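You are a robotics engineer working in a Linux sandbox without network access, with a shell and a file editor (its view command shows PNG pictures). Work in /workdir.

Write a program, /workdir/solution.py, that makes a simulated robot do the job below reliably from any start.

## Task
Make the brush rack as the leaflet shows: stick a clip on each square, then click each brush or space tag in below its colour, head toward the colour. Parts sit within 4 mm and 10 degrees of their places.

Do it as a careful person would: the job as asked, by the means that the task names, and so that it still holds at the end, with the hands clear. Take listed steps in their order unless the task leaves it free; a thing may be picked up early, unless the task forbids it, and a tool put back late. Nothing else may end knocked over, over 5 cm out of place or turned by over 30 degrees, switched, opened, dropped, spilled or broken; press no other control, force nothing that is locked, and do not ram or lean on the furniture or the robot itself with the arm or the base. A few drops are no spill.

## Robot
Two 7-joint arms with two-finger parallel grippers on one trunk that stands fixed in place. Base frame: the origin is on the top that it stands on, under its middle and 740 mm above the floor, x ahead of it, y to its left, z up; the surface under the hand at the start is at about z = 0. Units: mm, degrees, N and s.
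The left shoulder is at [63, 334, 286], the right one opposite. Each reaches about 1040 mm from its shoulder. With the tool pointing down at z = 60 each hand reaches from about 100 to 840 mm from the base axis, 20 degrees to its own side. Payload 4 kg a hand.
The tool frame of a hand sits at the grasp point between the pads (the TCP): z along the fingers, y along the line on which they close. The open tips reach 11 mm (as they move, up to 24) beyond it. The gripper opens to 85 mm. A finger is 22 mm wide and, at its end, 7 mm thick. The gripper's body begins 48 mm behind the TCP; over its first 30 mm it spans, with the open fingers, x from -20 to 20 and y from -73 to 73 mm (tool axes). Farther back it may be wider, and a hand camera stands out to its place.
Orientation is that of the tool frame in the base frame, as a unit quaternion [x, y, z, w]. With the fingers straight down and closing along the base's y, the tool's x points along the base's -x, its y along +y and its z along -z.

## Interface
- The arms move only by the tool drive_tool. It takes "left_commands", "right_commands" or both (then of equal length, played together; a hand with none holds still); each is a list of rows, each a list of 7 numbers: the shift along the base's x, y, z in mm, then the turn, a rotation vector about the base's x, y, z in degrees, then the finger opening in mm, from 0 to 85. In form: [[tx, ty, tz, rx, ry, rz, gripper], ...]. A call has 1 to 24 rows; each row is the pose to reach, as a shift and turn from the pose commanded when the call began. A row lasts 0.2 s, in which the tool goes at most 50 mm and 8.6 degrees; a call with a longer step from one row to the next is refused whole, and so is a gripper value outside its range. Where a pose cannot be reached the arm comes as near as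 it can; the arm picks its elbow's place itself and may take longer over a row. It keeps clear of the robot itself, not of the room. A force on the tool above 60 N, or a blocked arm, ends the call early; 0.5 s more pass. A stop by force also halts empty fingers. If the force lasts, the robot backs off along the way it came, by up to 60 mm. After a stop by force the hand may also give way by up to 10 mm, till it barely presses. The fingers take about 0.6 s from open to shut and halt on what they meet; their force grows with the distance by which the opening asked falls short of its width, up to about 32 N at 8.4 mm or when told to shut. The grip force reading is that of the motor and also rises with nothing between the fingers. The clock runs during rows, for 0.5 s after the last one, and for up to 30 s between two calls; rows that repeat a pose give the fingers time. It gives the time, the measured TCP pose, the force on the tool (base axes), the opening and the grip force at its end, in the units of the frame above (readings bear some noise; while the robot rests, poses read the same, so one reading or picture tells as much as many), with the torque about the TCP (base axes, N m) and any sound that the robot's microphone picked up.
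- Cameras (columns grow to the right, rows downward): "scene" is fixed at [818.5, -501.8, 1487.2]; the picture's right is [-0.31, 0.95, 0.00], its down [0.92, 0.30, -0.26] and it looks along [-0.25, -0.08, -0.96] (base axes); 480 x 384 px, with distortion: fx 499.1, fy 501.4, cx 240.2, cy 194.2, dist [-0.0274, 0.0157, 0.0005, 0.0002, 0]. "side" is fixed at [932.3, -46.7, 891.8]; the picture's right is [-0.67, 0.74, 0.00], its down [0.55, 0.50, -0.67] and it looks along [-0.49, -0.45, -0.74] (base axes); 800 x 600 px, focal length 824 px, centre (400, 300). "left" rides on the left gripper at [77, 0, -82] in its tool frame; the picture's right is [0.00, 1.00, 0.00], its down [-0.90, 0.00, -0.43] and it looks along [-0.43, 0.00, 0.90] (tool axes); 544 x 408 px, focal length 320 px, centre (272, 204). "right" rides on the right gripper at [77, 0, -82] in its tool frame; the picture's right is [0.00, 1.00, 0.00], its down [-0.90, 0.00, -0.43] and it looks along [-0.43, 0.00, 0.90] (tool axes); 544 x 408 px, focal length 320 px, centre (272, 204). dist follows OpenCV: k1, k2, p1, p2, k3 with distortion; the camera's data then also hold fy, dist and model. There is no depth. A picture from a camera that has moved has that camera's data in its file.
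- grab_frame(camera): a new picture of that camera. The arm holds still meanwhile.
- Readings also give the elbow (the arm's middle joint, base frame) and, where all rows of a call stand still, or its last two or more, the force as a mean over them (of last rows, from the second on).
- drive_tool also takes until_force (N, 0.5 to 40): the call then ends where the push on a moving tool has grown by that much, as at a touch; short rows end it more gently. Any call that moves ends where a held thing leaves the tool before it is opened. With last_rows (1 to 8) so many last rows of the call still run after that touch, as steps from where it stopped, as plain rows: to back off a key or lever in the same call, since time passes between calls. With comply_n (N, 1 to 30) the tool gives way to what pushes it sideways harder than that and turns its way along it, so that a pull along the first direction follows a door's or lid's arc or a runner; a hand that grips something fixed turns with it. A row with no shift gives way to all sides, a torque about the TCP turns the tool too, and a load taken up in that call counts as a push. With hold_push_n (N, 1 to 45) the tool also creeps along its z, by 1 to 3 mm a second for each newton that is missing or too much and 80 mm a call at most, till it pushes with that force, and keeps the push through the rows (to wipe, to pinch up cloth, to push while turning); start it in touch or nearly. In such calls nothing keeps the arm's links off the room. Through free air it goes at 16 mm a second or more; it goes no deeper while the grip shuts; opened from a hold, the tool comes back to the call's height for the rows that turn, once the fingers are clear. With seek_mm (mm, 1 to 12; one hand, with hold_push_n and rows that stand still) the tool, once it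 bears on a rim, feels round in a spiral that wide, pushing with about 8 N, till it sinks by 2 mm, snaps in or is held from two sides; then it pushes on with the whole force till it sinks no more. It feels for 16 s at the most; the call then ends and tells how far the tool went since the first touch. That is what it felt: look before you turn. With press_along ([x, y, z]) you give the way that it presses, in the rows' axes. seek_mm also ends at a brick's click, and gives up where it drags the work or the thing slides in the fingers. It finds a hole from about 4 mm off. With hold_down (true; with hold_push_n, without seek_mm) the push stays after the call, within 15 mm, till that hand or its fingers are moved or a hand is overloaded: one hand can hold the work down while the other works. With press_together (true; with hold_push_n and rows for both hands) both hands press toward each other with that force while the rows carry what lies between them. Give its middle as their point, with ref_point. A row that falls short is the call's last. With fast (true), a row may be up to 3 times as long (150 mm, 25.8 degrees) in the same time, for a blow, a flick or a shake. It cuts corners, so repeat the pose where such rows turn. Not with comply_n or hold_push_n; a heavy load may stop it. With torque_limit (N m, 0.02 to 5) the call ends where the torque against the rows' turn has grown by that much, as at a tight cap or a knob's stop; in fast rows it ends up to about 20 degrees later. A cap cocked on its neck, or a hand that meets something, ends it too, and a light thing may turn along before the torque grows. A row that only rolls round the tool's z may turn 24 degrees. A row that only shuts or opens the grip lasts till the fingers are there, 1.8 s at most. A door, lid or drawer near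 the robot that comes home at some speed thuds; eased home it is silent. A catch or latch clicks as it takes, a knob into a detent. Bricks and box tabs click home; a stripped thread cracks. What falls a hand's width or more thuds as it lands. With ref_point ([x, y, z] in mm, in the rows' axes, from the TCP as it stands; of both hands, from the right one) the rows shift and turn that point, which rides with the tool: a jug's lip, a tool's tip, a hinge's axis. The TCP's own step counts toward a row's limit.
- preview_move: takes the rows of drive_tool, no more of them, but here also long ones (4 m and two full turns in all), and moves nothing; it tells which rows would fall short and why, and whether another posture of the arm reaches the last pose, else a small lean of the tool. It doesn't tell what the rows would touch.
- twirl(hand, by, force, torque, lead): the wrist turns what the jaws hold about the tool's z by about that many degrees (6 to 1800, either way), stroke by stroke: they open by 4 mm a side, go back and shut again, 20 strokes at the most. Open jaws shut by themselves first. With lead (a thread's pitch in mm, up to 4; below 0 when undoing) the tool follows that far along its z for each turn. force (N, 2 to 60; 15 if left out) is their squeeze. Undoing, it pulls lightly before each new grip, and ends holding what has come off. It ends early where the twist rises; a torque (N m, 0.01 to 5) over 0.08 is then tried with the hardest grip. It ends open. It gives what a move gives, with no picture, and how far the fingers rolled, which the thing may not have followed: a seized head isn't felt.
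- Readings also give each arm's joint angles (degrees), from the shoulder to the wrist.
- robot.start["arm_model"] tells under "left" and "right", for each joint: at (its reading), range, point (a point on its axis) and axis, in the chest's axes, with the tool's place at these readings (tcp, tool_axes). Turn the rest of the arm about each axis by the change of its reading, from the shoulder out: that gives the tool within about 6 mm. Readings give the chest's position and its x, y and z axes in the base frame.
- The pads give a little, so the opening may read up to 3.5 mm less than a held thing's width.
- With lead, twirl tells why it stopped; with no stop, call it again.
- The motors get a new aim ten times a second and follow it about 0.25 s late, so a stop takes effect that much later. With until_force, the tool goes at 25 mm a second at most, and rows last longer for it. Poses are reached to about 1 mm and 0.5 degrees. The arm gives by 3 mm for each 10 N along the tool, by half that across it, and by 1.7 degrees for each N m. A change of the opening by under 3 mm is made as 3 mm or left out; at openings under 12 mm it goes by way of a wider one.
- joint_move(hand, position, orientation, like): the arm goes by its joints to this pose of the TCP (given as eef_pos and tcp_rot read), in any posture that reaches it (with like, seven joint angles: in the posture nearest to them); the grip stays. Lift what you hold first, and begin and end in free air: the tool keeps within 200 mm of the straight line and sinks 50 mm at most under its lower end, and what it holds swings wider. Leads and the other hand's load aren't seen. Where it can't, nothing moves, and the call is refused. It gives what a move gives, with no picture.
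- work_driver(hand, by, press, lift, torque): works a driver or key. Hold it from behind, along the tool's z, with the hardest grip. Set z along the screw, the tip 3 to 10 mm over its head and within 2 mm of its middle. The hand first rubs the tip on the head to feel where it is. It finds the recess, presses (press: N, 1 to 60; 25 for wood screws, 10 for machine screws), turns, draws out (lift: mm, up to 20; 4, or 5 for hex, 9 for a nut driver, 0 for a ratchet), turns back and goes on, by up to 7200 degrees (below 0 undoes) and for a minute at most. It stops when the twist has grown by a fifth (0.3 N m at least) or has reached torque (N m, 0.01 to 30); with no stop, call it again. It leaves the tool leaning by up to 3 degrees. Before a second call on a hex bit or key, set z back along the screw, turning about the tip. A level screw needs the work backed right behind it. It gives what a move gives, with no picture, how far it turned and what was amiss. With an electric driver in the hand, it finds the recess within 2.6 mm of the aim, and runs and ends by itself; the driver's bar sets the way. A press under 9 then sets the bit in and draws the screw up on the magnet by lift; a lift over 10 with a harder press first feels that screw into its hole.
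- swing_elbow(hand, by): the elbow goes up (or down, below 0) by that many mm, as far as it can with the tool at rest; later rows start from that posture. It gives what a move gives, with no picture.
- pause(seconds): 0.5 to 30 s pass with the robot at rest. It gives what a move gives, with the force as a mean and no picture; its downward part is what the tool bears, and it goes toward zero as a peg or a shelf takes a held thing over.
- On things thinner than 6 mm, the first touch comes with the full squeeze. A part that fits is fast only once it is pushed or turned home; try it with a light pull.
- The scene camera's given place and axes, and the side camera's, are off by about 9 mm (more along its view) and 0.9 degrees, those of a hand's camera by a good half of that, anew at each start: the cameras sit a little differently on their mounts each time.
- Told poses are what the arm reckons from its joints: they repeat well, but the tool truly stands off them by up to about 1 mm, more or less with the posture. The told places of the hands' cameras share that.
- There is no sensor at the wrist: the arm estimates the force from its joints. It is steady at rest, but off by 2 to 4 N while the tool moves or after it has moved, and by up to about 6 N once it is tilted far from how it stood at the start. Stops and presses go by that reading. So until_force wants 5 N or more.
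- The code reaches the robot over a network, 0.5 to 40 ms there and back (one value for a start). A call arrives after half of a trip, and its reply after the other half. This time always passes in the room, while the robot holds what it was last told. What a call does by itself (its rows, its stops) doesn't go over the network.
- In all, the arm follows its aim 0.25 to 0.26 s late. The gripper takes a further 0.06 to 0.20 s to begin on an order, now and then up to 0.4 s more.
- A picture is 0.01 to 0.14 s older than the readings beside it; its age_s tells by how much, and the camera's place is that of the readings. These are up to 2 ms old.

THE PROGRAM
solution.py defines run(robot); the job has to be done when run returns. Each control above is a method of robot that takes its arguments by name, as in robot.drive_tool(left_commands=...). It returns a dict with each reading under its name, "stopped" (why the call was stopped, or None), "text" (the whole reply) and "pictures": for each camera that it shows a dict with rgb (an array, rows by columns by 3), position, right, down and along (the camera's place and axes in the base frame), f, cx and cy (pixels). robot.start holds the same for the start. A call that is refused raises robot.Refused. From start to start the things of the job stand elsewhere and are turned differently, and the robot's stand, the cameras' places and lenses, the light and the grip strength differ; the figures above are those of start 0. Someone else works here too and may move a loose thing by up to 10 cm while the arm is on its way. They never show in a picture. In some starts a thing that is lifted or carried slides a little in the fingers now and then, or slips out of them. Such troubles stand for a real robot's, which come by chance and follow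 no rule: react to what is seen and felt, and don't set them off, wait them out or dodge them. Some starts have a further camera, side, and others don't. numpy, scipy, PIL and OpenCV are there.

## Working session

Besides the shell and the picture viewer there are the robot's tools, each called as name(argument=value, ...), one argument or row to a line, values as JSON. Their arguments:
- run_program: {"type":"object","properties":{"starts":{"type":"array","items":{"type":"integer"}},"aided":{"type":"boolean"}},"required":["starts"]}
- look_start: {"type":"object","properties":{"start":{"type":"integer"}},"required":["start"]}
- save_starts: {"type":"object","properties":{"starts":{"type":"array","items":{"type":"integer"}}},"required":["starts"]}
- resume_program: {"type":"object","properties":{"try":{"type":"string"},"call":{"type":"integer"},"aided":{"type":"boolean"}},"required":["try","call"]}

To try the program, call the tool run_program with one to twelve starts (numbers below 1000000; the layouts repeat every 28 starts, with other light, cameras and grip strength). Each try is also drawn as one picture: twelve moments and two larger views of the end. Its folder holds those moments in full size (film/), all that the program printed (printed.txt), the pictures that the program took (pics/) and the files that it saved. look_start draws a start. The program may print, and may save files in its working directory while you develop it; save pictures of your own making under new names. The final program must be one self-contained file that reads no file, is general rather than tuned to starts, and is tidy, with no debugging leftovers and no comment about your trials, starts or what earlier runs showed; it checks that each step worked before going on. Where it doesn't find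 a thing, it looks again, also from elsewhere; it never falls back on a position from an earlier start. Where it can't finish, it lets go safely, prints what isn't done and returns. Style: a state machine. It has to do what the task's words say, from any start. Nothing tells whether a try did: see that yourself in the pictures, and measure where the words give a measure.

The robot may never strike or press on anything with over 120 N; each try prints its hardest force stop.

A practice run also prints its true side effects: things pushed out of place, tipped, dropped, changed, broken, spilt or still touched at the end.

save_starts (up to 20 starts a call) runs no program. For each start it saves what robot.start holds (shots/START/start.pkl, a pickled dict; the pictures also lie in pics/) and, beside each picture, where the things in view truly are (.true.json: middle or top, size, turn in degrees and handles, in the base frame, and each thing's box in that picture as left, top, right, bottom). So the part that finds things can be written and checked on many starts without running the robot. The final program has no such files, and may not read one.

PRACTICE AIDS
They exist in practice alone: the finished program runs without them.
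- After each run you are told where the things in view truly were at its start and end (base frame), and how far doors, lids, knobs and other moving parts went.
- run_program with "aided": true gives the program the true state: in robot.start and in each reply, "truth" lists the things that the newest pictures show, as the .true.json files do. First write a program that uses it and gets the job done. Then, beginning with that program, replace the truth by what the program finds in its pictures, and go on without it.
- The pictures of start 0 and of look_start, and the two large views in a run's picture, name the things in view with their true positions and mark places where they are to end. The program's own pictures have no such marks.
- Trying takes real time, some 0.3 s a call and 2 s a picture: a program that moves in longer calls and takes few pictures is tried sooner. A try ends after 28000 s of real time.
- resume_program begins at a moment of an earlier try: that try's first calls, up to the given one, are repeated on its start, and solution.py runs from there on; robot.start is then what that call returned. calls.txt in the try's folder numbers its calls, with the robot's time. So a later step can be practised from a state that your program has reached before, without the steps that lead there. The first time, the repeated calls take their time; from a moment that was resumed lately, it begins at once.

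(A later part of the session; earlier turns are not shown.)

```bash
cd /workdir; cat src/c_parts.py
```

```text
# ---------------------------------------------------------------- the parts

# A part's origin is the point of its underside that belongs on the middle of its square, and its axes then lie
# along the frame's: x runs from head to tail, or along a clip's channel.

@dataclass(eq=False)
class Shape:
    """Convex pieces as (points, layer from below, shade); two pieces of one shade show no edge between them."""
    name: str
    pieces: list

    @cached_property
    def points(self):
        return np.vstack([piece[0] for piece in self.pieces])

    @cached_property
    def cloud(self):
        """Points all through the shape, about 3 mm apart."""
        chords = np.vstack([self.points] + [np.linspace(points[:, None], points[None], 9).reshape(-1, 3)
                                            for points, _, _ in self.pieces])
        return chords[np.unique(np.round(chords / 3) @ (1, 1e3, 1e6), return_index=True)[1]]

    @cached_property
    def middle(self):
        return np.array([(self.points[:, 0].min() + self.points[:, 0].max()) / 2, 0, 6])


def ring(middle, first, second):
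    around = np.linspace(0, 2 * np.pi, 20, endpoint=False)[:, None]
    return np.array(middle) + np.cos(around) * first + np.sin(around) * second


def stem(*sections):
    """Ovals (x, half width, half height) round the axis of a handle."""
    return np.vstack([ring((x, 0, AXIS_Z), Y * wide, Z * high) for x, wide, high in sections])


def stack(x, *sections):
    """Level ovals (z, half length, half width) over one another."""
    return np.vstack([ring((x, 0, z), X * long, Y * wide) for z, long, wide in sections])


def prong(*corners):
    return np.array([(x, y, z) for x in (-5, 5) for y, z in corners], float)


PLAIN, COLOURED = 0, 1
AXIS_Z = 5.5
CLIP = Shape("clip", [(box((-11, 11), (-11, 11), (1.2, 2.5)), 0, 1)] + [
    (piece * [1, side, 1], 1, 3 + side) for side in (-1, 1) for piece in (
        prong((4, 2.5), (6.6, 2.5), (4, 8.5), (6.6, 8.5)), prong((4, 8.5), (6.6, 8.5), (6.1, 13.7), (7, 13.5)))])
BRUSH = Shape("brush", [
    (stem((92.6, 1.5, 1), (91, 3.8, 2.4), (87.7, 5.5, 3.4), (77.7, 8.4, 5.2), (67.7, 9.7, 6), (57.7, 10.1, 6.2),
          (47.7, 9.6, 5.9), (37.7, 8.2, 5.2), (27.7, 6, 4)), 0, COLOURED),
    (stem((27.7, 6, 4), (17.7, 4.2, 3.1)), 0, COLOURED),
    (stem((17.7, 4.2, 3.1), (5, 3.4, 2.6)), 0, COLOURED),
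    (stem((5, 3.4, 2.6), (-24, 3.4, 2.6)), 0, COLOURED),
    (stack(-38.7, (0, 7, 4.5), (2.5, 14.5, 9.3), (5.3, 18, 12), (8.6, 17.4, 11.5)), 0, COLOURED),
    (np.vstack([box((39.3, 83), (-3.6, 3.6), (9.5,)), box((50, 68), (-3.6, 3.6), (10.5,))]), 1, PLAIN),
    (stack(-38.7, (8.6, 16.7, 11), (18.7, 18, 12.1)), 1, PLAIN),
    (stack(-38.7, (18.7, 18, 12.1), (20.8, 16.6, 11.2), (24, 7, 4.5)), 2, COLOURED)])
TAG = Shape("space tag", [
    (np.vstack([box((12.7, 56), (-11.2, 11.2), (1, 10)), box((13.7, 55), (-10.2, 10.2), (0, 11))]), 0, COLOURED),
    (box((-15, 14), (-3.4, 3.4), (3.3, 7.8)), 0, COLOURED),
    (stack(-21, (0, 8.6, 8.6), (8.4, 8.6, 8.6)), 0, COLOURED),
    (box((17.2, 51.7), (-7.7, 7.7), (11,)), 1, PLAIN)])


class Drawing:
    """A shape as one view would show it."""
    FINE, MARGIN = 2, 10

    def __init__(self, shape, pose, view):
        self.shape, self.view = shape, view
        self.pixels = [view.project(pose(piece[0])) for piece in shape.pieces]
        everything, size = np.vstack(self.pixels), np.array(view.shape[::-1])
        self.low = np.clip(everything.min(0) - self.MARGIN, 0, size - 2).astype(int)
        self.high = np.clip(everything.max(0) + self.MARGIN, self.low + 1, size).astype(int)
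        self.shades = np.array([PLAIN] + [piece[2] for piece in shape.pieces])
        self.labels = np.zeros((self.high - self.low)[::-1] * self.FINE, np.uint8)
        eye = pose.inverse()(view.camera.p)
        above = np.sign(eye[2] - AXIS_Z)
        order = [(above * layer, -np.linalg.norm(points.mean(0) - eye)) for points, layer, _ in shape.pieces]
        for i in sorted(range(len(order)), key=order.__getitem__):
            fill(self.labels, self._fine(self.pixels[i]), i + 1)

    def _fine(self, pixels):
        return (pixels - self.low + 0.5) * self.FINE - 0.5

    def _label(self, pixels):
        at = np.clip(np.round(self._fine(pixels)), 0, np.array(self.labels.shape[::-1]) - 1).astype(int)
        return self.labels[at[:, 1], at[:, 0]]

    def crop(self, image):
        return image[self.low[1]:self.high[1], self.low[0]:self.high[0]]

    @property
    def coloured(self):
        return self.shades[self.labels[::self.FINE, ::self.FINE]] == COLOURED

    def edges(self):
        """Points of the shape on its visible edges, with the picture's normals toward the lower shade."""
        rows = []
        for i, ((points, _, _), pixels) in enumerate(zip(self.shape.pieces, self.pixels)):
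            hull = cv2.convexHull(pixels.astype(np.float32), returnPoints=False)[:, 0]
            corners = np.hstack([points, pixels])[hull]
            sides = np.roll(corners, -1, 0) - corners
            ends = np.concatenate([[0], np.cumsum(np.linalg.norm(sides[:, 3:], axis=1))])
            along = np.interp(np.arange(1, ends[-1], max(2.5, ends[-1] / 150)), ends, np.arange(len(ends)))
            side = np.minimum(along.astype(int), len(hull) - 1)
            rows.append(np.hstack([corners[side] + sides[side] * (along - side)[:, None],
                                   unit(sides[side][:, [4, 3]] * [1, -1]), np.full((len(side), 1), i + 1)]))
        points, pixels, normals, label = np.hsplit(np.vstack(rows), [3, 5, 7])
        if not len(points):
            return points, normals
        inner, outer = self._label(pixels - normals * 0.8), self._label(pixels + normals * 1.3)
        drop = np.sign(self.shades[inner] - self.shades[outer])
        seen = (inner == label[:, 0]) & (drop != 0) & (sample(self.view.clear, pixels) > 0.99)
        return points[seen], (normals * drop[:, None])[seen]


def edge_matches(shape, pose, views, response, reach):
    matches = []
    for view in views:
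        points, normals = Drawing(shape, pose, view).edges()
        if len(points):
            matches.append(seek(view, pose, points, normals, response(view), reach))
    return matches


def refine(shape, pose, views, response, reaches, spread):
    for reach in reaches:
        pose = adjust(pose, edge_matches(shape, pose, views, response, reach), spread, max(0.7, reach / 4))
    return pose


def any_edge(view):
    """Response to a change of brightness or colour along the normal, less the change across it."""
    def response(pixels, normals):
        xx, xy, yy = np.moveaxis(sample(view.structure, pixels), -1, 0)
        u, v = normals[:, None, 0], normals[:, None, 1]
        along = np.maximum(xx * u * u + 2 * xy * u * v + yy * v * v, 0)
        return soften(np.sqrt(along) - np.sqrt(np.maximum(xx + yy - along, 0)), 0.04)
    return response


def colour_edge(colour):
    return lambda view: falling(view.tint(colour), 0.2)


# ---------------------------------------------------------------- finding the parts

ANY_WAY = (10, 10, 5, 12, 12, 12)


@dataclass
class Sighting:
    shape: Shape
    pose: Pose
    score: float
    colour: int = None  # the slot whose colour it has; None for a clip

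    @property
    def middle(self):
        return self.pose(self.shape.middle)

    @property
    def cloud(self):
        return self.pose(self.shape.cloud)


def resting(shape, rotation, middle, level):
    """The shape so turned, with its middle over this point and its lowest point on this level."""
    lowest = (shape.points @ rotation[2]).min()
    return Pose(rotation, flat(middle - rotation @ shape.middle) + Z * (level - min(lowest, 0)))


def settle(shape, pose, views, response):
    """Lays a pose that is all but flat on the table, mat or board quite flat on it."""
    level = min((TABLE_Z, MAT_Z, BOARD_Z), key=lambda z: abs(z - pose.p[2]))
    laid = resting(shape, turn(Z * heading(pose.R @ X)), pose(shape.middle), level)
    laid.p[2] = level
    if pose.tilt > 7 or abs(pose(shape.points * X)[:, 2] - level).max() > 2.5:
        return pose
    return refine(shape, laid, views, response, (2, 2), ON_THE_LEVEL)


def overlap(shape, pose, views, colour):
    """How well the shape's coloured patches cover those in the pictures, from 0 to 1."""
    both, either = 0, 1
    for view in views:
        drawing = Drawing(shape, pose, view)
        near = cv2.dilate((drawing.labels[::2, ::2] > 0).astype(np.uint8), np.ones((17, 17), np.uint8))
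        counted = (near > 0) & (drawing.crop(view.clear) > 0)
        drawn, seen = drawing.coloured[counted], drawing.crop(view.tint(colour))[counted] > 0.55
        both, either = both + np.sum(drawn & seen), either + np.sum(drawn | seen)
    return both / either


def colour_streaks(view, colour, swatch, level):
    """Middle, direction and length of each long patch of this colour, other than its swatch."""
    mask = ((view.tint(colour) > 0.62) & (view.clear > 0)).astype(np.uint8)
    fill(mask, view.project(swatch), 0)
    count, labels = cv2.connectedComponents(cv2.dilate(cv2.medianBlur(mask, 3), np.ones((11, 11), np.uint8)))
    streaks = []
    for label in np.flatnonzero(np.bincount(labels[mask > 0], minlength=count)[1:] > 120) + 1:
        points = view.ground(np.argwhere((labels == label) & (mask > 0))[:, ::-1], level + AXIS_Z)
        mean = points.mean(0)
        direction = np.linalg.eigh(np.cov(points.T))[1][:, 2]
        low, high = np.percentile((points - mean) @ direction, (0.3, 99.7))
        if 45 < high - low < 230:
            streaks.append((mean + direction * (low + high) / 2, direction, high - low))
    return streaks


def fit_coloured(views, colour, streak, rolls):
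    """The brush or tag that best explains a streak."""
    middle, direction, length = streak
    response, tries = colour_edge(colour), []
    shapes = [shape for shape, fits in ((BRUSH, length > 90), (TAG, length < 125)) if fits]
    spread = ANY_WAY if len(views) > 1 else (10, 10, 0.3, 1, 1, 12)
    for shape, end, roll in product(shapes, (0, 180), rolls):
        pose = resting(shape, turn(Z * (heading(direction) + end)) @ turn(X * roll), middle, middle[2] - AXIS_Z)
        pose = refine(shape, pose, views, response, (16, 8, 4), spread)
        tries.append(Sighting(shape, pose, overlap(shape, pose, views, colour)))
    for best in sorted(tries, key=lambda s: -s.score)[:4]:
        best.pose = refine(best.shape, best.pose, views, response, (4, 3, 2), spread)
        best.score = overlap(best.shape, best.pose, views, colour)
    best = max(tries, key=lambda s: s.score)
    return Sighting(best.shape, settle(best.shape, best.pose, views, response), best.score)


def median_blur(image, size, low, high):
    coded = np.clip((image - low) * 255 / (high - low), 0, 255).astype(np.uint8)
    planes = [cv2.medianBlur(plane, size) for plane in cv2.split(coded)]
    return low + cv2.merge(planes).astype(np.float32) * (high - low) / 255


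def clip_spots(view):
    """Colourless patches as large as a clip that stand out all round, each with how clearly it does."""
    centre = view.ground(view.middle, MAT_Z + 3)
    steps = np.arange(-330, 331, 2.0)
    grid = centre + np.dstack(np.meshgrid(steps, steps, 0.0))
    pixels = view.project(grid)
    clear, light, chroma = (sample(image, pixels) for image in (view.clear, view.light, view.chroma))
    near_light, far_light = (median_blur(light, size, 3, 5.6) for size in (9, 5))
    near_chroma, far_chroma = (median_blur(chroma, size, -0.3, 0.3) for size in (9, 5))
    contrasts = []
    for step in np.round(ring((0, 0, 0), X * 10, Y * 10)[:, :2]).astype(int):
        darker = near_light - np.roll(far_light, step, (0, 1))
        other = np.linalg.norm(np.roll(far_chroma, step, (0, 1)) - near_chroma, axis=-1)
        contrasts.append(np.maximum(darker, 2.2 * other))
    stained = cv2.dilate(np.linalg.norm(chroma, axis=-1), cv2.getStructuringElement(cv2.MORPH_ELLIPSE, (9, 9)))
    score = np.maximum(np.sort(contrasts, 0)[3] - np.maximum(stained - 0.12, 0) * 3, 0)
    score = cv2.GaussianBlur(score, (0, 0), 1.5) * (near_light > np.log(75)) * ndimage.minimum_filter(clear, 9)
    peaks = (score == ndimage.maximum_filter(score, 13)) & (score > 0.06)
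    return list(zip(grid[peaks], score[peaks]))


def stances(tilt, step, period=360):
    return [turn(Z * yaw) @ turn(tilt) for yaw in range(0, period, step)]


UPRIGHT = stances((0, 0, 0), 10, 180)
ASLANT = [rotation for way in range(0, 180, 45) for rotation in stances(turn(Z * way) @ X * 22, 15)]
CHANCE = 0.17
FALLEN = stances(X * 107, 15) + stances(Y * 115, 15) + stances(X * 180, 15, 180)


def edge_score(pose, views):
    """How much of a clip's edges the pictures show beyond chance: about 0 for none, 0.5 for all."""
    scores = []
    for view in views:
        points, normals = Drawing(CLIP, pose, view).edges()
        found = any_edge(view)(view.project(pose(points))[:, None], normals) if len(points) else CHANCE
        scores.append(np.sum(found - CHANCE) / view.scale(pose.p) / 64)
    return np.mean(scores)


def scan_clip(view, rotations, near, places):
    """For each of these rotations, how well a clip's edges match with the clip at each of these places."""
    shifts = view.project(places + Z * 5) - view.project(near + Z * 5)
    reach = int(min(abs(shifts).max(), 150)) + 2
    half = reach + int(22 * view.scale(near))
    corner = np.round(view.project(near + Z * 5)) - half
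    window = corner + np.mgrid[:2 * half + 1, :2 * half + 1][::-1].transpose(1, 2, 0)
    maps = []
    for normal in ring((0, 0, 0), X, Y)[:10, :2]:
        strength = any_edge(view)(window, np.tile(np.float32(normal), (len(window), 1)))
        maps.append(cv2.dilate(strength * sample(view.clear, window), np.ones((3, 3), np.uint8)))
    scores = []
    for rotation in rotations:
        pose = resting(CLIP, rotation, near, near[2])
        points, normals = Drawing(CLIP, pose, view).edges()
        total = np.zeros((2 * reach + 1, 2 * reach + 1), np.float32)
        starts = np.clip(np.round(view.project(pose(points)) - corner) - reach, 0, 2 * (half - reach)).astype(int)
        for (u, v), way in zip(starts, np.round(heading(normals.T) / 18).astype(int) % 10):
            total += maps[way][v:v + len(total), u:u + len(total)]
        scores.append((sample(total, shifts + reach) - 1.3 * CHANCE * len(points)) / view.scale(near))
    return np.array(scores)


def fit_clip(views, near, radius, levels, rotations=UPRIGHT + ASLANT + FALLEN):
    """The clip that best explains the edges within this radius."""
    near, steps = flat(near) + Z * np.mean(levels), np.arange(-radius, radius + 0.1, 0.7)
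    places = flat(near) + box(steps, steps, levels)
    scores = sum(scan_clip(view, rotations, near, places) for view in views)
    spread = (3, 3, 3, 8, 8, 8) if len(views) > 1 else (3, 3, 0.2, 1, 1, 8)
    tries = []
    for i in np.argsort(-scores.max(1))[:8]:
        place = places[scores[i].argmax()]
        pose = refine(CLIP, resting(CLIP, rotations[i], place, place[2]), views, any_edge, (3, 2, 1.5, 1.5), spread)
        tries.append(Sighting(CLIP, pose, edge_score(pose, views)))
    best = max(tries, key=lambda s: s.score)
    return Sighting(CLIP, settle(CLIP, best.pose, views, any_edge), best.score)
```

```bash
cd /workdir; cat src/d_arm.py src/e_bench.py
```

```text
# ---------------------------------------------------------------- the arm

DOWN = turn(X * 180)  # fingers straight down, the camera on the side toward +x
CAMERA_DOWN = -25.5  # the lean at which the camera looks straight down
SAFE_Z = 60.0  # the hand and its load travel above this
WIDE_OPEN = 85.0
ROW_SHIFT, ROW_TURN, ROWS_A_CALL = 42.0, 8.0, 24
TOUCH_FORCE = 7.0
PRESS_STEP = 2.0
JOINT_RANGES = np.array([(-130, 80), (-60, 100), (0, 0), (17, 141), (-80, 80), (12, 110), (-160, 160)])
HAND = np.vstack([box((-20, 20), np.linspace(-68, 68, 5), (-70,)),
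                  box(np.linspace(-45, 100, 4), (-38, 38), (-78, -130))])  # its body and camera, in the tool frame


class Mishap(Exception):
    """A step didn't go as it should."""


def fingertips(opening):
    outer = opening / 2 + 7
    return box((-11, 0, 11), (-outer, 7 - outer, outer - 7, outer), (tip_depth(opening),))


def line(start, goal, pace):
    """Poses on the straight way to the goal, at most this far apart."""
    shift, rotation = goal.p - start.p, turn_vector(goal.R @ start.R.T)
    count = 1 + int(max(np.linalg.norm(shift) / pace, np.linalg.norm(rotation) / ROW_TURN))
    return [start.moved(shift * i / count, rotation * i / count) for i in range(1, count + 1)]


class Arm:
    """The right arm with its gripper and camera. It keeps track of the pose that is commanded."""

    def __init__(self, robot):
        self.robot, self.reply, self.optics = robot, robot.start, Optics()
        model = robot.start["arm_model"]["right"]
        chest = Pose(np.array(robot.start["chest axes"], float).T, np.array(robot.start["chest position"], float))
        joints = chest([*model["point"], model["tcp"]])
        self.shoulder = flat(joints[0]) + Z * joints[1][2]
        self.upper_arm, self.forearm, self.hand = np.linalg.norm(np.diff(joints[1::2], axis=0), axis=1)
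        self.pose, self.opening = self.measured, WIDE_OPEN
        self.load = None  # the points of a held part, in the tool frame
        self.snapped = False  # whether a clip was heard to snap
        self.leaflet = None
        self.caution = 0.0  # more room that is kept from the leaflet once the arm has touched something
        self.missed = []  # poses that the arm was sent to in vain

    @property
    def measured(self):
        rotation = Rotation.from_quat(self.reply["right_tcp_rot"]).as_matrix()
        return Pose(rotation, np.array(self.reply["right_eef_pos"], float))

    @property
    def width(self):
        return self.reply["right_gripper_width"]

    @property
    def holding(self):
        return self.load is not None and self.width > 3

    # ---- planning

    def attitude(self, point, side, lean, spin):
        """The tool's rotation over this point, by its lean to the side and inward and its spin."""
        return turn(Z * heading(point - self.shoulder)) @ turn((side, lean, 0)) @ turn(Z * spin) @ DOWN

    def posture(self, pose):
        """The joint angles that give this pose with the elbow up."""
        wrist = pose(-Z * self.hand) - self.shoulder
        upper, fore, far = self.upper_arm, self.forearm, np.linalg.norm(wrist)
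        bent = np.arccos(np.clip((far ** 2 - upper ** 2 - fore ** 2) / (2 * upper * fore), -1, 1))
        lowered = angle(wrist, Z) - heading((upper + fore * np.cos(bent), fore * np.sin(bent)))
        hand = (turn(Z * heading(wrist)) @ turn(Y * (lowered + np.degrees(bent)))).T @ pose.R
        return np.array([heading(wrist), lowered, 0, np.degrees(bent),
                         -heading(hand @ Z), angle(hand @ Z, Z), heading(Z @ hand)])

    def limbs(self, joints):
        """The poses of upper arm, forearm and tool in this posture; the z of each runs along it."""
        upper = Pose(turn(Z * joints[0]) @ turn(Y * joints[1]), self.shoulder)
        fore = upper @ Pose(turn(Y * joints[3]), Z * self.upper_arm)
        hand = fore @ Pose(turn(-Z * joints[4]) @ turn(Y * joints[5]), Z * self.forearm)
        return upper, fore, hand @ level_pose(Z * self.hand, 180 - joints[6])

    def leaflet_room(self, joints):
        """How much room to spare there is between the arm in this posture and the leaflet."""
        upper, fore, tool = self.limbs(joints)
        cores = [(upper(np.linspace(Z * 50, Z * self.upper_arm, 24) - Y * 20), 51),
                 (fore(np.linspace(0, Z * self.forearm, 12)), 70),
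                 (tool(np.linspace(-Z * self.hand, -Z * 130, 8)), 65), (tool(HAND), 18)]
        return min(leaflet_distance(self.leaflet, points).min() - radius for points, radius in cores)

    def reaches(self, pose):
        """Whether the joints stay well within their ranges, and the arm clear of its column and the leaflet."""
        joints = self.posture(pose)
        return (np.array_equal(joints, np.clip(joints, *JOINT_RANGES.T))
                and apart(pose(-Z * self.hand), self.shoulder) > 130 and apart(pose(HAND), self.shoulder).min() > 75
                and (not self.leaflet or self.leaflet_room(joints) > self.caution)
                and not any(pose.near(other, 25, 12) for other in self.missed))

    def lift(self, pose, opening):
        """How far the hand and its load in this pose are below the height for travel."""
        points = [fingertips(opening)] if self.load is None else [fingertips(self.width), self.load]
        return max(SAFE_Z - pose(np.vstack([HAND, *points]))[:, 2].min(), 0)

    def lifted(self, pose):
        return pose.moved(Z * self.lift(pose, self.opening))

    def way(self, start, goal, depth=4):
        """Poses up to the goal between which the joints can run evenly, with the hand neither sagging nor straying."""
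        swept = [self.limbs(joints)[2] for joints in np.linspace(self.posture(start), self.posture(goal), 7)[1:-1]]
        stray = flat(swept[2].p - (start.p + goal.p) / 2)
        fine = np.linalg.norm(stray) < 35 and all(self.lift(p, self.opening) < 5 and self.reaches(p) for p in swept)
        for height, share in product(range(20, 200, 30), (1, 0.5, 0)) if depth and not fine else ():
            via = self.lifted(swept[2]).moved(Z * height - stray * share)
            if self.reaches(via):
                return self.way(start, via, depth - 1) + self.way(via, goal, depth - 1)
        return [goal]

    # ---- moving

    def arrived(self, reply, goal):
        """Takes in the reply to a move; tells whether the move got to its goal."""
        self.reply, text = reply, reply["text"]
        self.snapped |= any("heard" in row and "snap" in row for row in text.splitlines())
        if "leant on" in text:
            self.caution = 10.0
        cut_short = reply["stopped"] or "out of reach" in text
        self.pose = self.measured if cut_short else goal
        if self.load is not None and not self.holding:
            raise Mishap("the part slipped out of the fingers")
        return not cut_short

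    def drive(self, path, **options):
        """Follows these poses, a row each; tells whether it got to the last."""
        for first in range(0, len(path), ROWS_A_CALL):
            poses = path[first:first + ROWS_A_CALL]
            rows = [[*(pose.p - self.pose.p), *turn_vector(pose.R @ self.pose.R.T), self.opening] for pose in poses]
            if not self.arrived(self.robot.drive_tool(right_commands=np.array(rows).tolist(), **options), poses[-1]):
                return False
        return True

    def rise(self, opening=0):
        """Straight up, gently at first, to the height for travel with the present opening or this one."""
        for _ in range(3):
            height = max(self.lift(self.pose, self.opening), self.lift(self.pose, opening))
            if height < 1.5:
                return
            clear = self.pose.moved(Z * np.clip(height - 15, 0, 14))
            self.drive(line(self.pose, clear, 5) + line(clear, self.pose.moved(Z * height), 25))

    def travel(self, goal, opening):
        """Goes to this pose, or to above it if it lies lower than is safe."""
        self.rise(opening)
        if opening != self.opening:
            self.grip(opening)
        for pose in self.way(self.pose, self.lifted(goal)):
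            try:
                reply = self.robot.joint_move(hand="right", position=pose.p.tolist(), like=self.posture(pose).tolist(),
                                              orientation=Rotation.from_matrix(pose.R).as_quat().tolist())
            except self.robot.Refused:
                reply = None
            if not reply or not self.arrived(reply, pose):
                self.missed.append(pose)
                raise Mishap("the arm didn't get where it was sent")

    def lower(self, goal):
        """Goes straight to this pose, slowly at last, unless it touches something; gives the way that is left."""
        slow = goal.moved(unit(self.pose.p - goal.p) * min(14, np.linalg.norm(self.pose.p - goal.p)))
        self.drive(line(self.pose, slow, 5) + line(slow, goal, 1.8), until_force=TOUCH_FORCE)
        return np.linalg.norm(self.pose.p - goal.p)

    def grip(self, opening):
        if opening > 0:
            self.load = None
        self.opening = opening
        self.drive([self.pose] * 2)

    def let_go(self):
        self.grip(self.width + 10)
        self.rise()

    def press(self, force, enough=lambda: False):
        """Pushes down from just over a thing, a little at a time; tells whether the force was reached."""
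        unloaded = self.reply["right_contact_force"][2]
        for _ in range(int((8 + 0.6 * force) / PRESS_STEP)):
            self.drive([self.pose.moved(-Z * PRESS_STEP)])
            if enough() or self.reply["right_contact_force"][2] - unloaded > force:
                return True
        return False

    def view(self):
        return View(self.robot.grab_frame(camera="right")["pictures"]["right"], self.optics, self.width)


# ---------------------------------------------------------------- what lies on the bench

BODY_CLEARANCE = 28.0
GROUND_STEP = 5.0
GROUND = np.dstack(np.meshgrid(np.arange(-120, 211, GROUND_STEP), np.arange(-420, 421, GROUND_STEP), 0.0))
ALL_ROLLS = (0, 45, -45, 90, -90, 135, -135, 180)
LIKELY = {CLIP: 0.22, BRUSH: 0.3, TAG: 0.3}  # scores from afar that are worth a close look
CLEAR = {CLIP: 0.33, BRUSH: 0.45, TAG: 0.45}  # scores from afar that leave little doubt
CONFIRMED = {CLIP: 0.17, BRUSH: 0.55, TAG: 0.55}  # scores from close by


class Bench:
    """What is known of the frame, the parts and the free room round them."""

    def __init__(self, frame, colours):
        self.frame, self.colours = frame, colours
        self.home = frame  # the mat stays where it is if the frame is pushed
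        self.leads = []  # where loose parts seem to lie
        self.doubts = []  # where a part was sought or gripped in vain
        self.fitted = {}  # (slot, colour) -> the part that is fast there, in the frame's axes
        self.ground = frame(GROUND) + Z * (MAT_Z - BOARD_Z)
        self.bare = np.zeros(GROUND.shape[:2], bool)

    def streaks(self, view, colour, level):
        swatch = self.frame(SWATCHES[colour] + box((-1, 1), (-1, 1), (0,)) * (SWATCH_HALF + 2))
        return colour_streaks(view, self.colours[colour], swatch, level)

    def note(self, view):
        """Takes in what a picture from high up shows."""
        pixels = view.project(self.ground)
        grey = sample(cv2.GaussianBlur(view.saturation, (0, 0), 2), pixels) < 0.2
        self.bare = np.where(sample(view.clear, pixels) > 0.99, grey, self.bare)
        for place, contrast in clip_spots(view):
            lead = fit_clip([view], place, 5, (MAT_Z,), UPRIGHT)
            self.add(replace(lead, score=lead.score + contrast / 2))
        for colour in range(SLOTS):
            for streak in self.streaks(view, colour, MAT_Z) if (colour, colour) not in self.fitted else ():
                self.add(replace(fit_coloured([view], self.colours[colour], streak, (0, 90, -90, 180)), colour=colour))

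    def add(self, lead):
        """Keeps the best of the leads that may be one thing."""
        spread = 16 if lead.shape is CLIP else 50
        lead.score *= 0.7 ** sum(d.colour == lead.colour and apart(d.middle, lead.middle) < 12 for d in self.doubts)
        same = [other for other in self.leads + self.fast()
                if other.colour == lead.colour and apart(other.middle, lead.middle) < spread]
        if lead.score > max([LIKELY[lead.shape] * 0.6] + [other.score for other in same]):
            self.leads = [other for other in self.leads if not any(other is s for s in same)] + [lead]

    def fast(self):
        return [replace(part, pose=self.frame @ part.pose, score=np.inf) for part in self.fitted.values()]

    def best_lead(self, colour):
        return max((lead for lead in self.leads if lead.colour == colour), key=lambda lead: lead.score, default=None)

    def examine(self, views, lead):
        """The part near this lead as close pictures show it, or None."""
        on_rack = within(self.frame, lead.middle, FRAME_HALF)
        if lead.colour is None:
            found = [fit_clip(views, lead.middle, 9, (17, 20, 23, 27, 31) if on_rack else (0, 2, 4, 6, 8))]
        else:
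            found = [fit_coloured(views, self.colours[lead.colour], streak, ALL_ROLLS) for view in views
                     for streak in self.streaks(view, lead.colour, BOARD_Z + 8 if on_rack else MAT_Z)
                     if apart(streak[0], lead.middle) < 70]
        found = [replace(part, colour=lead.colour) for part in found if part.score > CONFIRMED[part.shape]]
        return max(found, key=lambda part: part.score, default=None)

    def follow(self, views, part, spread):
        """The part fitted to these pictures, starting from where it is thought to be; None if it isn't there."""
        if part.colour is None:
            pose = refine(CLIP, part.pose, views, any_edge, (4, 3, 2, 2), spread)
            score = edge_score(pose, views)
        else:
            colour = self.colours[part.colour]
            pose = refine(part.shape, part.pose, views, colour_edge(colour), (14, 8, 4, 3, 2), spread)
            score = overlap(part.shape, pose, views, colour)
        return replace(part, pose=pose, score=score) if score > CONFIRMED[part.shape] else None

    def obstacles(self, scores):
        things = [lead for lead in self.leads + self.fast() if lead.score > scores[lead.shape]]
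        return np.vstack([np.zeros((0, 3))] + [thing.cloud for thing in things])

    def level(self, points, views, least):
        """The height of the surface under these points."""
        on_mat = np.any([sample(v.saturation, v.project(flat(points) + Z * MAT_Z)) < 0.2 for v in views], 0)
        return np.select([within(self.frame, points, BOARD_HALF - 1), within(self.frame, points, FRAME_HALF + 1),
                          on_mat], [BOARD_Z, RIM_Z, MAT_Z], least)

    def has_room_for(self, tool):
        """Whether the hand's body stays above the parts on the mat and the rack."""
        body = tool(HAND)
        return np.all(body[:, 2] >= BODY_CLEARANCE + np.where(within(self.frame, body, FRAME_HALF), RIM_Z, MAT_Z))

    def free_room(self):
        """A function that tells how far points lie inside the bare, free part of the mat."""
        def cells(points):
            return (self.home.inverse()(points) - GROUND[0, 0])[..., :2] / GROUND_STEP

        free = ndimage.binary_closing(self.bare, np.ones((9, 9))) & ~within(self.frame, self.ground, FRAME_HALF)
        columns, rows = np.clip(cells(self.obstacles(LIKELY)) + 0.5, 0, np.array(free.shape[::-1]) - 1).astype(int).T
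        free[rows, columns] = free[[0, -1]] = free[:, [0, -1]] = False
        room = ndimage.distance_transform_edt(free).astype(np.float32) * GROUND_STEP
        return lambda points: sample(room, cells(points))
```

```bash
cd /workdir; cat src/f_plan.py
```

```text
# ---------------------------------------------------------------- gripping and putting down

@dataclass
class Hold:
    """Where a part can be pinched: the fingertips best pass the point by bite, and must pass it by least."""
    point: tuple
    axis: np.ndarray
    width: float
    bite: float
    least: float
    cost: float


# Only the first hold of each shape suits the rack; the others serve to fetch a part that lies badly.
HOLDS = {
    CLIP: [Hold((0, 0, 9), X, 10, 4.4, -1, 0), Hold((0, 0, 9), Y, 13.5, 4.4, -1, 6),
           Hold((0, 0, 1.3), X, 22, 3, 1, 10), Hold((0, 0, 1.3), Y, 22, 3, 1, 10)],
    BRUSH: [Hold((47.7, 0, AXIS_Z), Y, 19.5, 4.2, 1.8, 0), Hold((-38.7, 0, 10), Y, 24, 6, -1, 15),
            Hold((47.7, 0, AXIS_Z), Z, 12, 6, 1.5, 5), Hold((-38.7, 0, 12), Z, 24, 6, 1, 20),
            Hold((-38.7, 0, 15), X, 36, 4, 0, 30)],
    TAG: [Hold((34, 0, AXIS_Z), Y, 22.4, 4, -1, 0), Hold((-21, 0, 4.2), Y, 17.2, 2.8, -0.5, 25),
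          Hold((34, 0, AXIS_Z), Z, 11, 4, -4, 5)]}
SYMMETRIES = {CLIP: (0, 180), BRUSH: (0,), TAG: (0,)}
TIP_CLEARANCE = 1.2
RELEASE_LEANS = (55, 45, 35, 25, 15)
DETOUR_COST, HOPELESS_COST = 25, 450


@dataclass
class Grasp:
    shape: Shape
    hold: Hold
    tool: Pose
    opening: float
    held: Pose  # the part in the tool frame, once the fingers have squared it up
    direct: bool = False  # good enough to go straight to the rack

    def resembles(self, other):
        """Whether both take a part that lies the same way up in the same way."""
        return (self.hold is other.hold and self.held.near(other.held, 12, 20)
                and angle(Z @ self.tool.R, Z @ other.tool.R) < 20)

    @property
    def hover(self):
        """Drawn back along the fingers to the height for travel."""
        forward = self.tool.R @ Z
        return self.tool.moved(forward * (SAFE_Z - self.tool(fingertips(self.opening))[:, 2].min()) / forward[2])


def squared_up(held, hold):
    """Closing fingers turn the hold's axis onto theirs and push its point between them."""
    axis = held.R @ hold.axis
    rotation = turn(swing(axis, Y * np.sign(axis[1]))) @ held.R
    return Pose(rotation, held(hold.point) * (1, 0, 1) - rotation @ hold.point)


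def placing(arm, grasp, target):
    """The tool's pose that brings the held part to the target with the wrist least wound up, or None."""
    tools = [target @ level_pose((0, 0, 0), yaw) @ grasp.held.inverse() for yaw in SYMMETRIES[grasp.shape]]
    return min(filter(arm.reaches, tools), key=lambda tool: abs(arm.posture(tool)[6]), default=None)


def righting(grasp):
    """The tool's pose over the origin that lets the part go on the mat as upright and low as may be, with its cost."""
    upright = grasp.held.R.T
    lean, roll = swing(-Z, upright @ Z), heading((-upright[2, 2], upright[1, 2]))
    rotations = [turn(-unit(lean) * max(np.linalg.norm(lean) - limit, 0)) @ upright for limit in RELEASE_LEANS]
    rotations += [turn(X * (np.clip(roll, -limit, limit) - roll)) @ upright for limit in RELEASE_LEANS]
    options = []
    for rotation in rotations:
        tool = Pose(rotation, np.zeros(3))
        part, leaning = tool @ grasp.held, angle(rotation @ Z, -Z)
        height = MAT_Z - min(part(grasp.shape.points)[:, 2].min(), part.p[2],
                             tool(fingertips(grasp.hold.width + 10))[:, 2].min() - TIP_CLEARANCE,
                             tool(HAND)[:, 2].min() - BODY_CLEARANCE - 1)
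        middle = part(grasp.shape.middle)
        fall = height + middle[2] - grasp.shape.middle[2] - MAT_Z
        cost = max(part.tilt - 8, 0) + 0.5 * fall + 1.5 * max(fall - 8, 0) + 0.1 * leaning
        if leaning < max(RELEASE_LEANS) + 1:
            options.append((tool.moved(Z * height - flat(middle)), cost))
    return min(options, key=lambda option: option[1])


def attitudes(part):
    """Ways to set the fingers on a part, as (cost, hold, the tool's rotation, its pitch), the plainest first."""
    ways = []
    for hold in HOLDS[part.shape]:
        axis = part.pose.R @ hold.axis
        for flip, twist, roll in product((0, 180), (0, -15, 15, -30, 30), range(-35, 36, 5)):
            rolled = turn(Z * (heading(axis) + 90 + flip + twist)) @ DOWN @ turn(X * roll)
            askew = np.degrees(np.arccos(min(abs(axis @ rolled @ Y), 1)))
            for pitch in range(-55, 56, 5) if askew < 36 else ():
                cost = hold.cost + 0.8 * askew + 0.4 * np.hypot(roll, pitch)
                ways.append((cost, hold, rolled @ turn(Y * pitch), pitch))
    return sorted(ways, key=lambda way: way[0])


def fit_fingers(part, hold, rotation, pitch, obstacles, level):
    """The deepest grasp in this attitude that touches nothing else, with a cost for what its bite lacks."""
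    axis, point = part.pose.R @ hold.axis @ rotation, part.pose(hold.point)
    opening = hold.width / abs(axis[1]) + 22 * abs(axis[0] / axis[1]) + 12
    tips = Pose(rotation, point + rotation @ X * np.clip(pitch / 2, -7.5, 7.5))
    own, others = squared_up(tips.inverse() @ part.pose, hold)(part.shape.cloud), tips.inverse()(obstacles)
    in_the_way = np.vstack([own[abs(own[:, 1]) > hold.width / 2 + 1.5], others])
    in_the_way = in_the_way[np.all(abs(in_the_way[:, :2]) < (12.5, opening / 2 + 9), 1)]
    corners = tips(flat(fingertips(opening)))
    uneven = hold.width / 2 * abs(axis[2])
    bite = min(hold.bite + uneven, in_the_way[:, 2].min(initial=np.inf) - 1.5,
               np.min(corners[:, 2] - level(corners) - TIP_CLEARANCE) / -rotation[2, 2])
    tool = tips.moved(rotation @ Z * (bite - tip_depth(hold.width)))
    cost = 5 * (hold.bite + uneven - bite) + 30 * max(hold.least + uneven - bite, 0)
    return Grasp(part.shape, hold, tool, opening, squared_up(tool.inverse() @ part.pose, hold)), cost


def plan_grasp(arm, bench, part, views, target, fruitless):
    """The best way to take this part that isn't like the fruitless ones, or None."""
    obstacles = bench.obstacles(CLEAR)
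    obstacles = obstacles[apart(obstacles, part.middle) < 130]
    floor = MAT_Z if part.cloud[:, 2].min() > MAT_Z - 3 else TABLE_Z
    best, lowest = None, HOPELESS_COST
    for cost, hold, rotation, pitch in attitudes(part):
        if cost >= lowest:
            break
        grasp, lack = fit_fingers(part, hold, rotation, pitch, obstacles, lambda at: bench.level(at, views, floor))
        poses = grasp.tool, grasp.hover, grasp.tool.moved(Z * SAFE_Z)
        if cost + lack > min(lowest, 280) or not all(arm.reaches(pose) and bench.has_room_for(pose) for pose in poses):
            continue
        grasp.direct = cost + part.pose.tilt < 1 and lack < 5 and placing(arm, grasp, target) is not None
        cost += lack + 0.02 * abs(arm.posture(grasp.tool)[6])
        cost += 0 if grasp.direct else DETOUR_COST + righting(grasp)[1]
        cost += 20 * sum(map(grasp.resembles, fruitless))
        if cost < lowest:
            best, lowest = grasp, cost
    return best


def plan_berth(arm, bench, grasp):
    """The tool's pose for laying the held part on the mat, where it has room and can be taken well; or None."""
    over_origin, _ = righting(grasp)
    outline = np.vstack([grasp.held(grasp.shape.cloud[::12]), fingertips(grasp.hold.width + 24) - Z * 20])
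    places, room = flat(bench.ground[::2, ::2].reshape(-1, 3)), bench.free_room()
    places = places[(abs(apart(places, arm.shoulder) - 490) < 160) & (room(places) > 15)]
    options = []
    for yaw in range(0, 360, 15) if len(places) else ():
        tool = level_pose((0, 0, 0), yaw) @ over_origin
        outward = unit(flat(places - arm.shoulder)) @ (tool @ grasp.held).R @ X
        merit = (np.minimum(room(places[:, None] + tool(outline)).min(1), 30) + 8 * np.minimum(outward + 0.5, 0)
                 - 0.01 * apart(places, arm.pose.p) - 0.01 * angle(tool.R @ X, arm.pose.R @ X))
        options += zip(merit, [tool] * len(places), places)
    for _, tool, place in sorted(options, key=lambda option: -option[0]):
        tool = tool.moved(place)
        if arm.reaches(tool) and arm.reaches(arm.lifted(tool)) and bench.has_room_for(tool):
            return tool
    return None
```

```bash
cd /workdir; cat src/g_job.py
```

```text
# ---------------------------------------------------------------- the state machine

class State(Enum):
    MAKE_ROOM = auto()
    FIND_FRAME = auto()
    CHOOSE = auto()
    SURVEY = auto()
    INSPECT = auto()
    GRASP = auto()
    SET_ASIDE = auto()
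    PLACE = auto()
    FASTEN = auto()
    RECOVER = auto()
    REVIEW = auto()
    FINISH = auto()
    DONE = auto()


@dataclass(eq=False)
class Step:
    """One part to make fast: the clip of a slot (colour None), or the brush or tag of its colour."""
    slot: int
    colour: int
    looks: int = 0
    surveys: int = 0
    grasps: int = 0
    fruitless: list = field(default_factory=list)  # the grasps that didn't bring the part to the rack
    clicked: bool = False

    @property
    def key(self):
        return self.slot, self.colour

    def __str__(self):
        return f"the {'clip' if self.colour is None else 'brush or tag'} of square {self.slot + 1}"


FRAME_SEARCH = [(260, -305), (370, -215), (260, -450), (430, -360), (395, -70)]  # from the shoulder
REST = (370, -260, -35)  # from the shoulder
CALIBRATION_VIEWS = [(0, 260, -25, 0), (-40, 230, -10, -45), (0, 250, 0, -120), (60, 200, 0, 135), (-60, 170, 10, 50)]
SURVEY_AIMS = [(-60, -380), (130, -370), (130, -120), (140, 130), (140, 390), (-80, 340)]  # in the frame's axes
MAX_LOOKS, MAX_SURVEYS, MAX_GRASPS, MAX_REVIEWS, MAX_MISHAPS = 45, 3, 16, 3, 120
PLACE_TOLERANCE, TURN_TOLERANCE = {CLIP: 2.6, BRUSH: 3.3, TAG: 3.3}, 7.0
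TACK_FORCE, STICK_FORCE, CLICK_FORCE = 5.0, 26.0, 46.0
CLICK_X = 15.0  # where the fingertips push a part home, just clear of the prongs
CHANNEL_Z = 2.5  # the floor of a clip's channel


class RackBuilder:
    """Each state has a method of its name, which does that state's work and gives the next state."""

    def __init__(self, robot):
        self.robot, self.arm, self.bench = robot, Arm(robot), None
        self.steps = [Step(slot, None) for slot in range(SLOTS)] + [Step(slot, slot) for slot in range(SLOTS)]
        self.step = self.part = self.views = self.plan = None
        self.mishaps = self.reviews = 0

    def run(self):
        state = State.MAKE_ROOM
        while state is not State.DONE:
            try:
                state = getattr(self, state.name.lower())()
            except (Mishap, self.robot.Refused) as mishap:
                print(f"{state.name.lower()}, {self.step or 'setting up'}: {mishap}")
                self.mishaps += 1
                state = State.RECOVER if self.mishaps < MAX_MISHAPS else State.FINISH

    # ---- looking

    def look(self, point, distance, lean=0.0, spin=0.0, side=0.0):
        """A picture of this point, with the tool as nearly in the given attitude as reach and room allow."""
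        arm = self.arm
        opening = 0 if arm.holding else WIDE_OPEN
        changes = product((0, -10, 10, -20, 20), np.arange(-60, 61, 2.5), (0, 30, 60, -40))
        for aside, inward, farther in sorted(changes, key=lambda c: 3 * abs(c[0]) + abs(c[1]) + abs(c[2]) / 2):
            rotation = arm.attitude(point, side + aside, lean + inward, spin)
            tool = Pose(rotation, point - rotation @ CAMERA(Z * (distance + farther)))
            if arm.lift(tool, opening) < 1 and arm.reaches(tool):
                arm.travel(tool, opening)
                return arm.view()
        raise Mishap("the place can't be looked at")

    def overlook(self, point):
        self.bench.note(self.look(flat(point) + Z * MAT_Z, 335, CAMERA_DOWN + 5))

    def view_rack(self, pose_of_tool, opening):
        """A picture from above pose_of_tool(); follows the frame if it has been moved."""
        bench = self.bench
        for _ in range(3):
            self.arm.travel(pose_of_tool(), opening)
            view = self.arm.view()
            frame = track_frame(view, bench.frame)
            if frame:
                bench.frame = frame
                return view
            self.refind_frame()
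        raise Mishap("the frame isn't where it was")

    def refind_frame(self):
        bench = self.bench
        for aside in (0, -130, 130):
            view = self.look(bench.frame((-50, aside, 0)), 370, CAMERA_DOWN, 30)
            frame = track_frame(view, bench.frame) or refind_frame(view, bench.frame, bench.colours)
            if frame:
                bench.frame = frame
                return
        raise Mishap("the frame can't be found")

    # ---- the places on the rack

    def target(self, step):
        """Where the step's part is let go; a brush or tag that has yet to click in follows its clip sideways."""
        place = SQUARES[step.slot].copy()
        if step.colour is not None and not step.clicked:
            place[1:] = self.bench.fitted[step.slot, None].pose.p[1], CHANNEL_Z
        return self.bench.frame @ level_pose(place)

    def finger_over(self, place):
        """The pose of shut fingers, broadside to the row, with their tips at this place in the frame's axes."""
        return self.bench.frame @ Pose(turn(Z * -90) @ DOWN, place + Z * tip_depth(0))

    def verify(self, step, shape):
        """The step's part in the frame's axes if it lies as it should; else None, with a lead to it."""
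        bench, square = self.bench, SQUARES[step.slot]
        view = self.view_rack(lambda: self.finger_over(square + (CLICK_X / 2, 5, 55)), 0)
        due = Sighting(shape, bench.frame @ level_pose(square), 1, step.colour)
        if shape is CLIP:
            part = fit_clip([view], due.pose.p, 6, (BOARD_Z,), UPRIGHT)
            part = part if part.score > CONFIRMED[CLIP] else None
        else:
            part = bench.follow([view], due, (5, 5, 0, 0, 0, 5))
        gauge = box((0, BRUSH.middle[0]), (0,), (0,))
        for yaw in SYMMETRIES[shape] if part else ():
            pose = part.pose @ level_pose((0, 0, 0), yaw)
            if (apart(pose(gauge), due.pose(gauge)).max() < PLACE_TOLERANCE[shape]
                    and pose.near(due.pose, np.inf, TURN_TOLERANCE)):
                return replace(part, pose=bench.frame.inverse() @ pose)
        bench.add(replace(part or due, score=1))
        return None

    def press_on(self, part, place, force, enough=lambda: False):
        """Presses with shut fingers on a part at this place, both in the frame's axes."""
        under = part.cloud[abs(part.cloud[:, 0] - place[0]) < 8]
        tool = self.finger_over(flat(place) + Z * (under[:, 2].max() + 2.5))
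        self.arm.travel(tool, 0)
        pressed = self.arm.lower(tool) < 2 and self.arm.press(force, enough)
        self.arm.rise()
        if not pressed:
            raise Mishap("the fingers didn't meet the part where it was seen")

    # ---- states

    def make_room(self):
        """The left hand isn't needed and moves off; the right one draws away from the leaflet."""
        way = max(230 - self.robot.start["left_eef_pos"][1], 0)
        rows = [[0, y, 0, 0, 0, 0, WIDE_OPEN] for y in np.linspace(0, way, 2 + int(way / ROW_SHIFT))[1:].tolist()]
        self.robot.drive_tool(left_commands=rows)
        self.arm.drive(line(self.arm.pose, self.arm.pose.moved((60, 0, 40)), ROW_SHIFT))
        return State.FIND_FRAME

    def find_frame(self):
        """Finds the frame by its row of colours, and calibrates the hand camera on it."""
        arm = self.arm
        for aim in FRAME_SEARCH * 2:
            arm.optics = Optics()
            wide = self.look(flat(arm.shoulder) + (*aim, MAT_Z), 380, CAMERA_DOWN)
            spots = [place for place, _ in colour_spots(wide)]
            if len(spots) < 3:
                continue
            middle = np.median(spots, 0)
            first, second = sorted(spots, key=lambda spot: apart(spot, middle))[:2]
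            across = (heading(second - first) - heading(middle - arm.shoulder)) % 180 - 90
            view = self.look(middle, 350, CAMERA_DOWN, across)
            found = discover_frame(view)
            if found:
                arm.optics.white = board_white(view, found[0])
                wide, view = (View(tinted.picture, arm.optics, WIDE_OPEN) for tinted in (wide, view))
                found = discover_frame(view)
            if not found:
                continue
            frame, colours = found
            views = [self.look(frame((-50, aside, 0)), *attitude) for aside, *attitude in CALIBRATION_VIEWS]
            frame = calibrate(arm.optics, views, frame, colours)
            if frame:
                self.bench, arm.leaflet = Bench(frame, colours), find_leaflet([wide, view, *views], frame)
                return State.CHOOSE
        return State.FINISH

    def choose(self):
        """The next step in the leaflet's order: clips, then brushes, then tags."""
        def turn_in_leaflet(step):
            lead = bench.best_lead(step.colour)
            return step.colour is not None, lead is not None and lead.shape is TAG

        bench = self.bench
        due = [step for step in self.steps if step.key not in bench.fitted
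               and step.looks < MAX_LOOKS and step.grasps < MAX_GRASPS
               and (step.surveys < MAX_SURVEYS or bench.best_lead(step.colour))
               and (step.colour is None or (step.slot, None) in bench.fitted)]
        self.part = self.plan = None
        if not due:
            return State.REVIEW
        step = self.step = min(due, key=turn_in_leaflet)
        lead = bench.best_lead(step.colour)
        return State.INSPECT if lead and (step.surveys or lead.score > LIKELY[lead.shape]) else State.SURVEY

    def survey(self):
        """Looks all round the frame, from other places each time."""
        spread = (1, 0.8, 1.25)[self.step.surveys]
        self.step.surveys += 1
        for x, y in SURVEY_AIMS:
            self.overlook(self.bench.home((x * spread, y * spread, 0)))
        return State.CHOOSE

    def inspect(self):
        """Looks closely at the best lead, from two sides."""
        bench, lead = self.bench, self.bench.best_lead(self.step.colour)
        self.step.looks += 1
        bench.leads = [other for other in bench.leads if other is not lead]
        self.views = [self.look(lead.middle, 180 if lead.shape is CLIP else 205, side=side) for side in (-20, 20)]
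        self.part = bench.examine(self.views, lead)
        if not self.part:
            bench.doubts.append(lead)
            if lead.score > CLEAR[lead.shape]:
                self.overlook(lead.middle)
            return State.CHOOSE
        bench.leads = [other for other in bench.leads if other.colour != lead.colour
                       or (other.shape is CLIP and apart(other.middle, self.part.middle) > 16)]
        if apart(self.part.middle, lead.middle) > 30:
            bench.add(self.part)
            return State.CHOOSE
        return State.GRASP

    def grasp(self):
        """Takes the part, after a last look from just above it."""
        arm, bench, step, part = self.arm, self.bench, self.step, self.part
        step.grasps += 1
        plan = self.plan = plan_grasp(arm, bench, part, self.views, self.target(step), step.fruitless)
        if not plan:
            bench.doubts.append(part)
            raise Mishap("the fingers can't get at the part")
        step.fruitless.append(plan)
        arm.travel(plan.hover, plan.opening)
        latest = bench.follow([arm.view()], part, (3, 3, 0, 0, 0, 3))
        if not latest or not latest.pose.near(part.pose, 3, 5):
            raise Mishap("the part isn't where it was")
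        short = arm.lower(plan.tool)
        if short > 3:
            raise Mishap("the fingers met something on their way down")
        if arm.reply["stopped"]:
            arm.drive([arm.pose.moved(Z * 2)])
        arm.grip(0)
        if abs(arm.width - plan.hold.width) > (2.5 if plan.direct else 5):
            raise Mishap("the fingers didn't close on the part as they should")
        if plan.direct:
            step.fruitless.pop()
        plan.held = squared_up(arm.measured.inverse() @ part.pose, plan.hold)
        arm.load = plan.held(part.shape.points)
        arm.rise()
        return State.PLACE if plan.direct else State.SET_ASIDE

    def set_aside(self):
        """Lays a part that isn't held well enough on a free spot, to be taken afresh."""
        arm, plan = self.arm, self.plan
        tool = plan_berth(arm, self.bench, plan) or plan.tool
        arm.travel(tool, 0)
        arm.lower(tool)
        self.bench.add(replace(self.part, pose=arm.pose @ plan.held, score=1))
        arm.let_go()
        return State.CHOOSE

    def place(self):
        """Sets a clip on its square, or lays a brush or tag into its clip."""
        def tool():
            pose = placing(arm, plan, self.target(self.step))
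            if not pose:
                raise Mishap("the square is out of reach")
            return pose

        arm, plan = self.arm, self.plan
        view = self.view_rack(tool, 0)
        if plan.shape is not CLIP:
            seen = refine(plan.shape, view.tool @ plan.held, [view], colour_edge(self.bench.colours[self.step.colour]),
                          (14, 8, 4, 3, 2), (3, 3, 1, 3, 3, 3))
            if not seen.near(view.tool @ plan.held, 12, 9):
                raise Mishap("the part has turned in the fingers")
        arm.snapped = False
        if arm.lower(tool().moved(Z * (1.5 if plan.shape is CLIP else -0.5))) > 6:
            raise Mishap("the part met something over its place")
        if plan.shape is CLIP:
            arm.press(TACK_FORCE)
        arm.let_go()
        return State.FASTEN

    def fasten(self):
        """Clicks a brush or tag home, presses the clip's pad on, and checks the result."""
        arm, bench, step, shape = self.arm, self.bench, self.step, self.part.shape
        part = self.verify(step, shape)
        if not part:
            raise Mishap("the part doesn't lie in its place")
        clip = part if shape is CLIP else bench.fitted[step.slot, None]
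        if shape is not CLIP and not arm.snapped:
            self.press_on(part, clip.pose.p + X * CLICK_X, CLICK_FORCE, lambda: arm.snapped)
        step.clicked |= arm.snapped
        self.press_on(clip, clip.pose.p, STICK_FORCE)
        if shape is not CLIP and not step.clicked:
            raise Mishap("the part didn't click in")
        part = self.verify(step, shape)
        if not part:
            raise Mishap("the part moved under the press")
        bench.fitted[step.key] = part
        return State.CHOOSE

    def recover(self):
        """Frees the hand and looks where the frame and the part have got to."""
        arm, where = self.arm, self.arm.pose.p
        if arm.holding:
            return State.SET_ASIDE
        arm.load = None
        if arm.opening == 0 and arm.width > 3:
            arm.let_go()
        if not self.bench:
            return State.FIND_FRAME
        self.overlook(where)
        return State.CHOOSE

    def review(self):
        """Looks over the finished slots once more."""
        self.reviews += 1
        fitted = self.bench.fitted
        faulty = [step for step in self.steps if step.colour is not None and step.key in fitted
                  and not self.verify(step, fitted[step.key].shape)]
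        for step in faulty:
            del fitted[step.key]
        return State.CHOOSE if faulty and self.reviews < MAX_REVIEWS else State.FINISH

    def finish(self):
        """Puts down whatever is held, lifts the hand clear and tells what isn't done."""
        arm = self.arm
        try:
            if arm.holding:
                arm.lower(arm.pose.moved(-Z * arm.pose(arm.load)[:, 2].min()))
                arm.let_go()
            arm.load = None
            arm.travel(Pose(DOWN, arm.shoulder + REST), WIDE_OPEN)
        except (Mishap, self.robot.Refused) as mishap:
            print(f"finish: {mishap}")
        missing = [str(step) for step in self.steps if not self.bench or step.key not in self.bench.fitted]
        print("Not done: " + ", ".join(missing) if missing else "The rack is complete.")
        return State.DONE


def run(robot):
    RackBuilder(robot).run()
```

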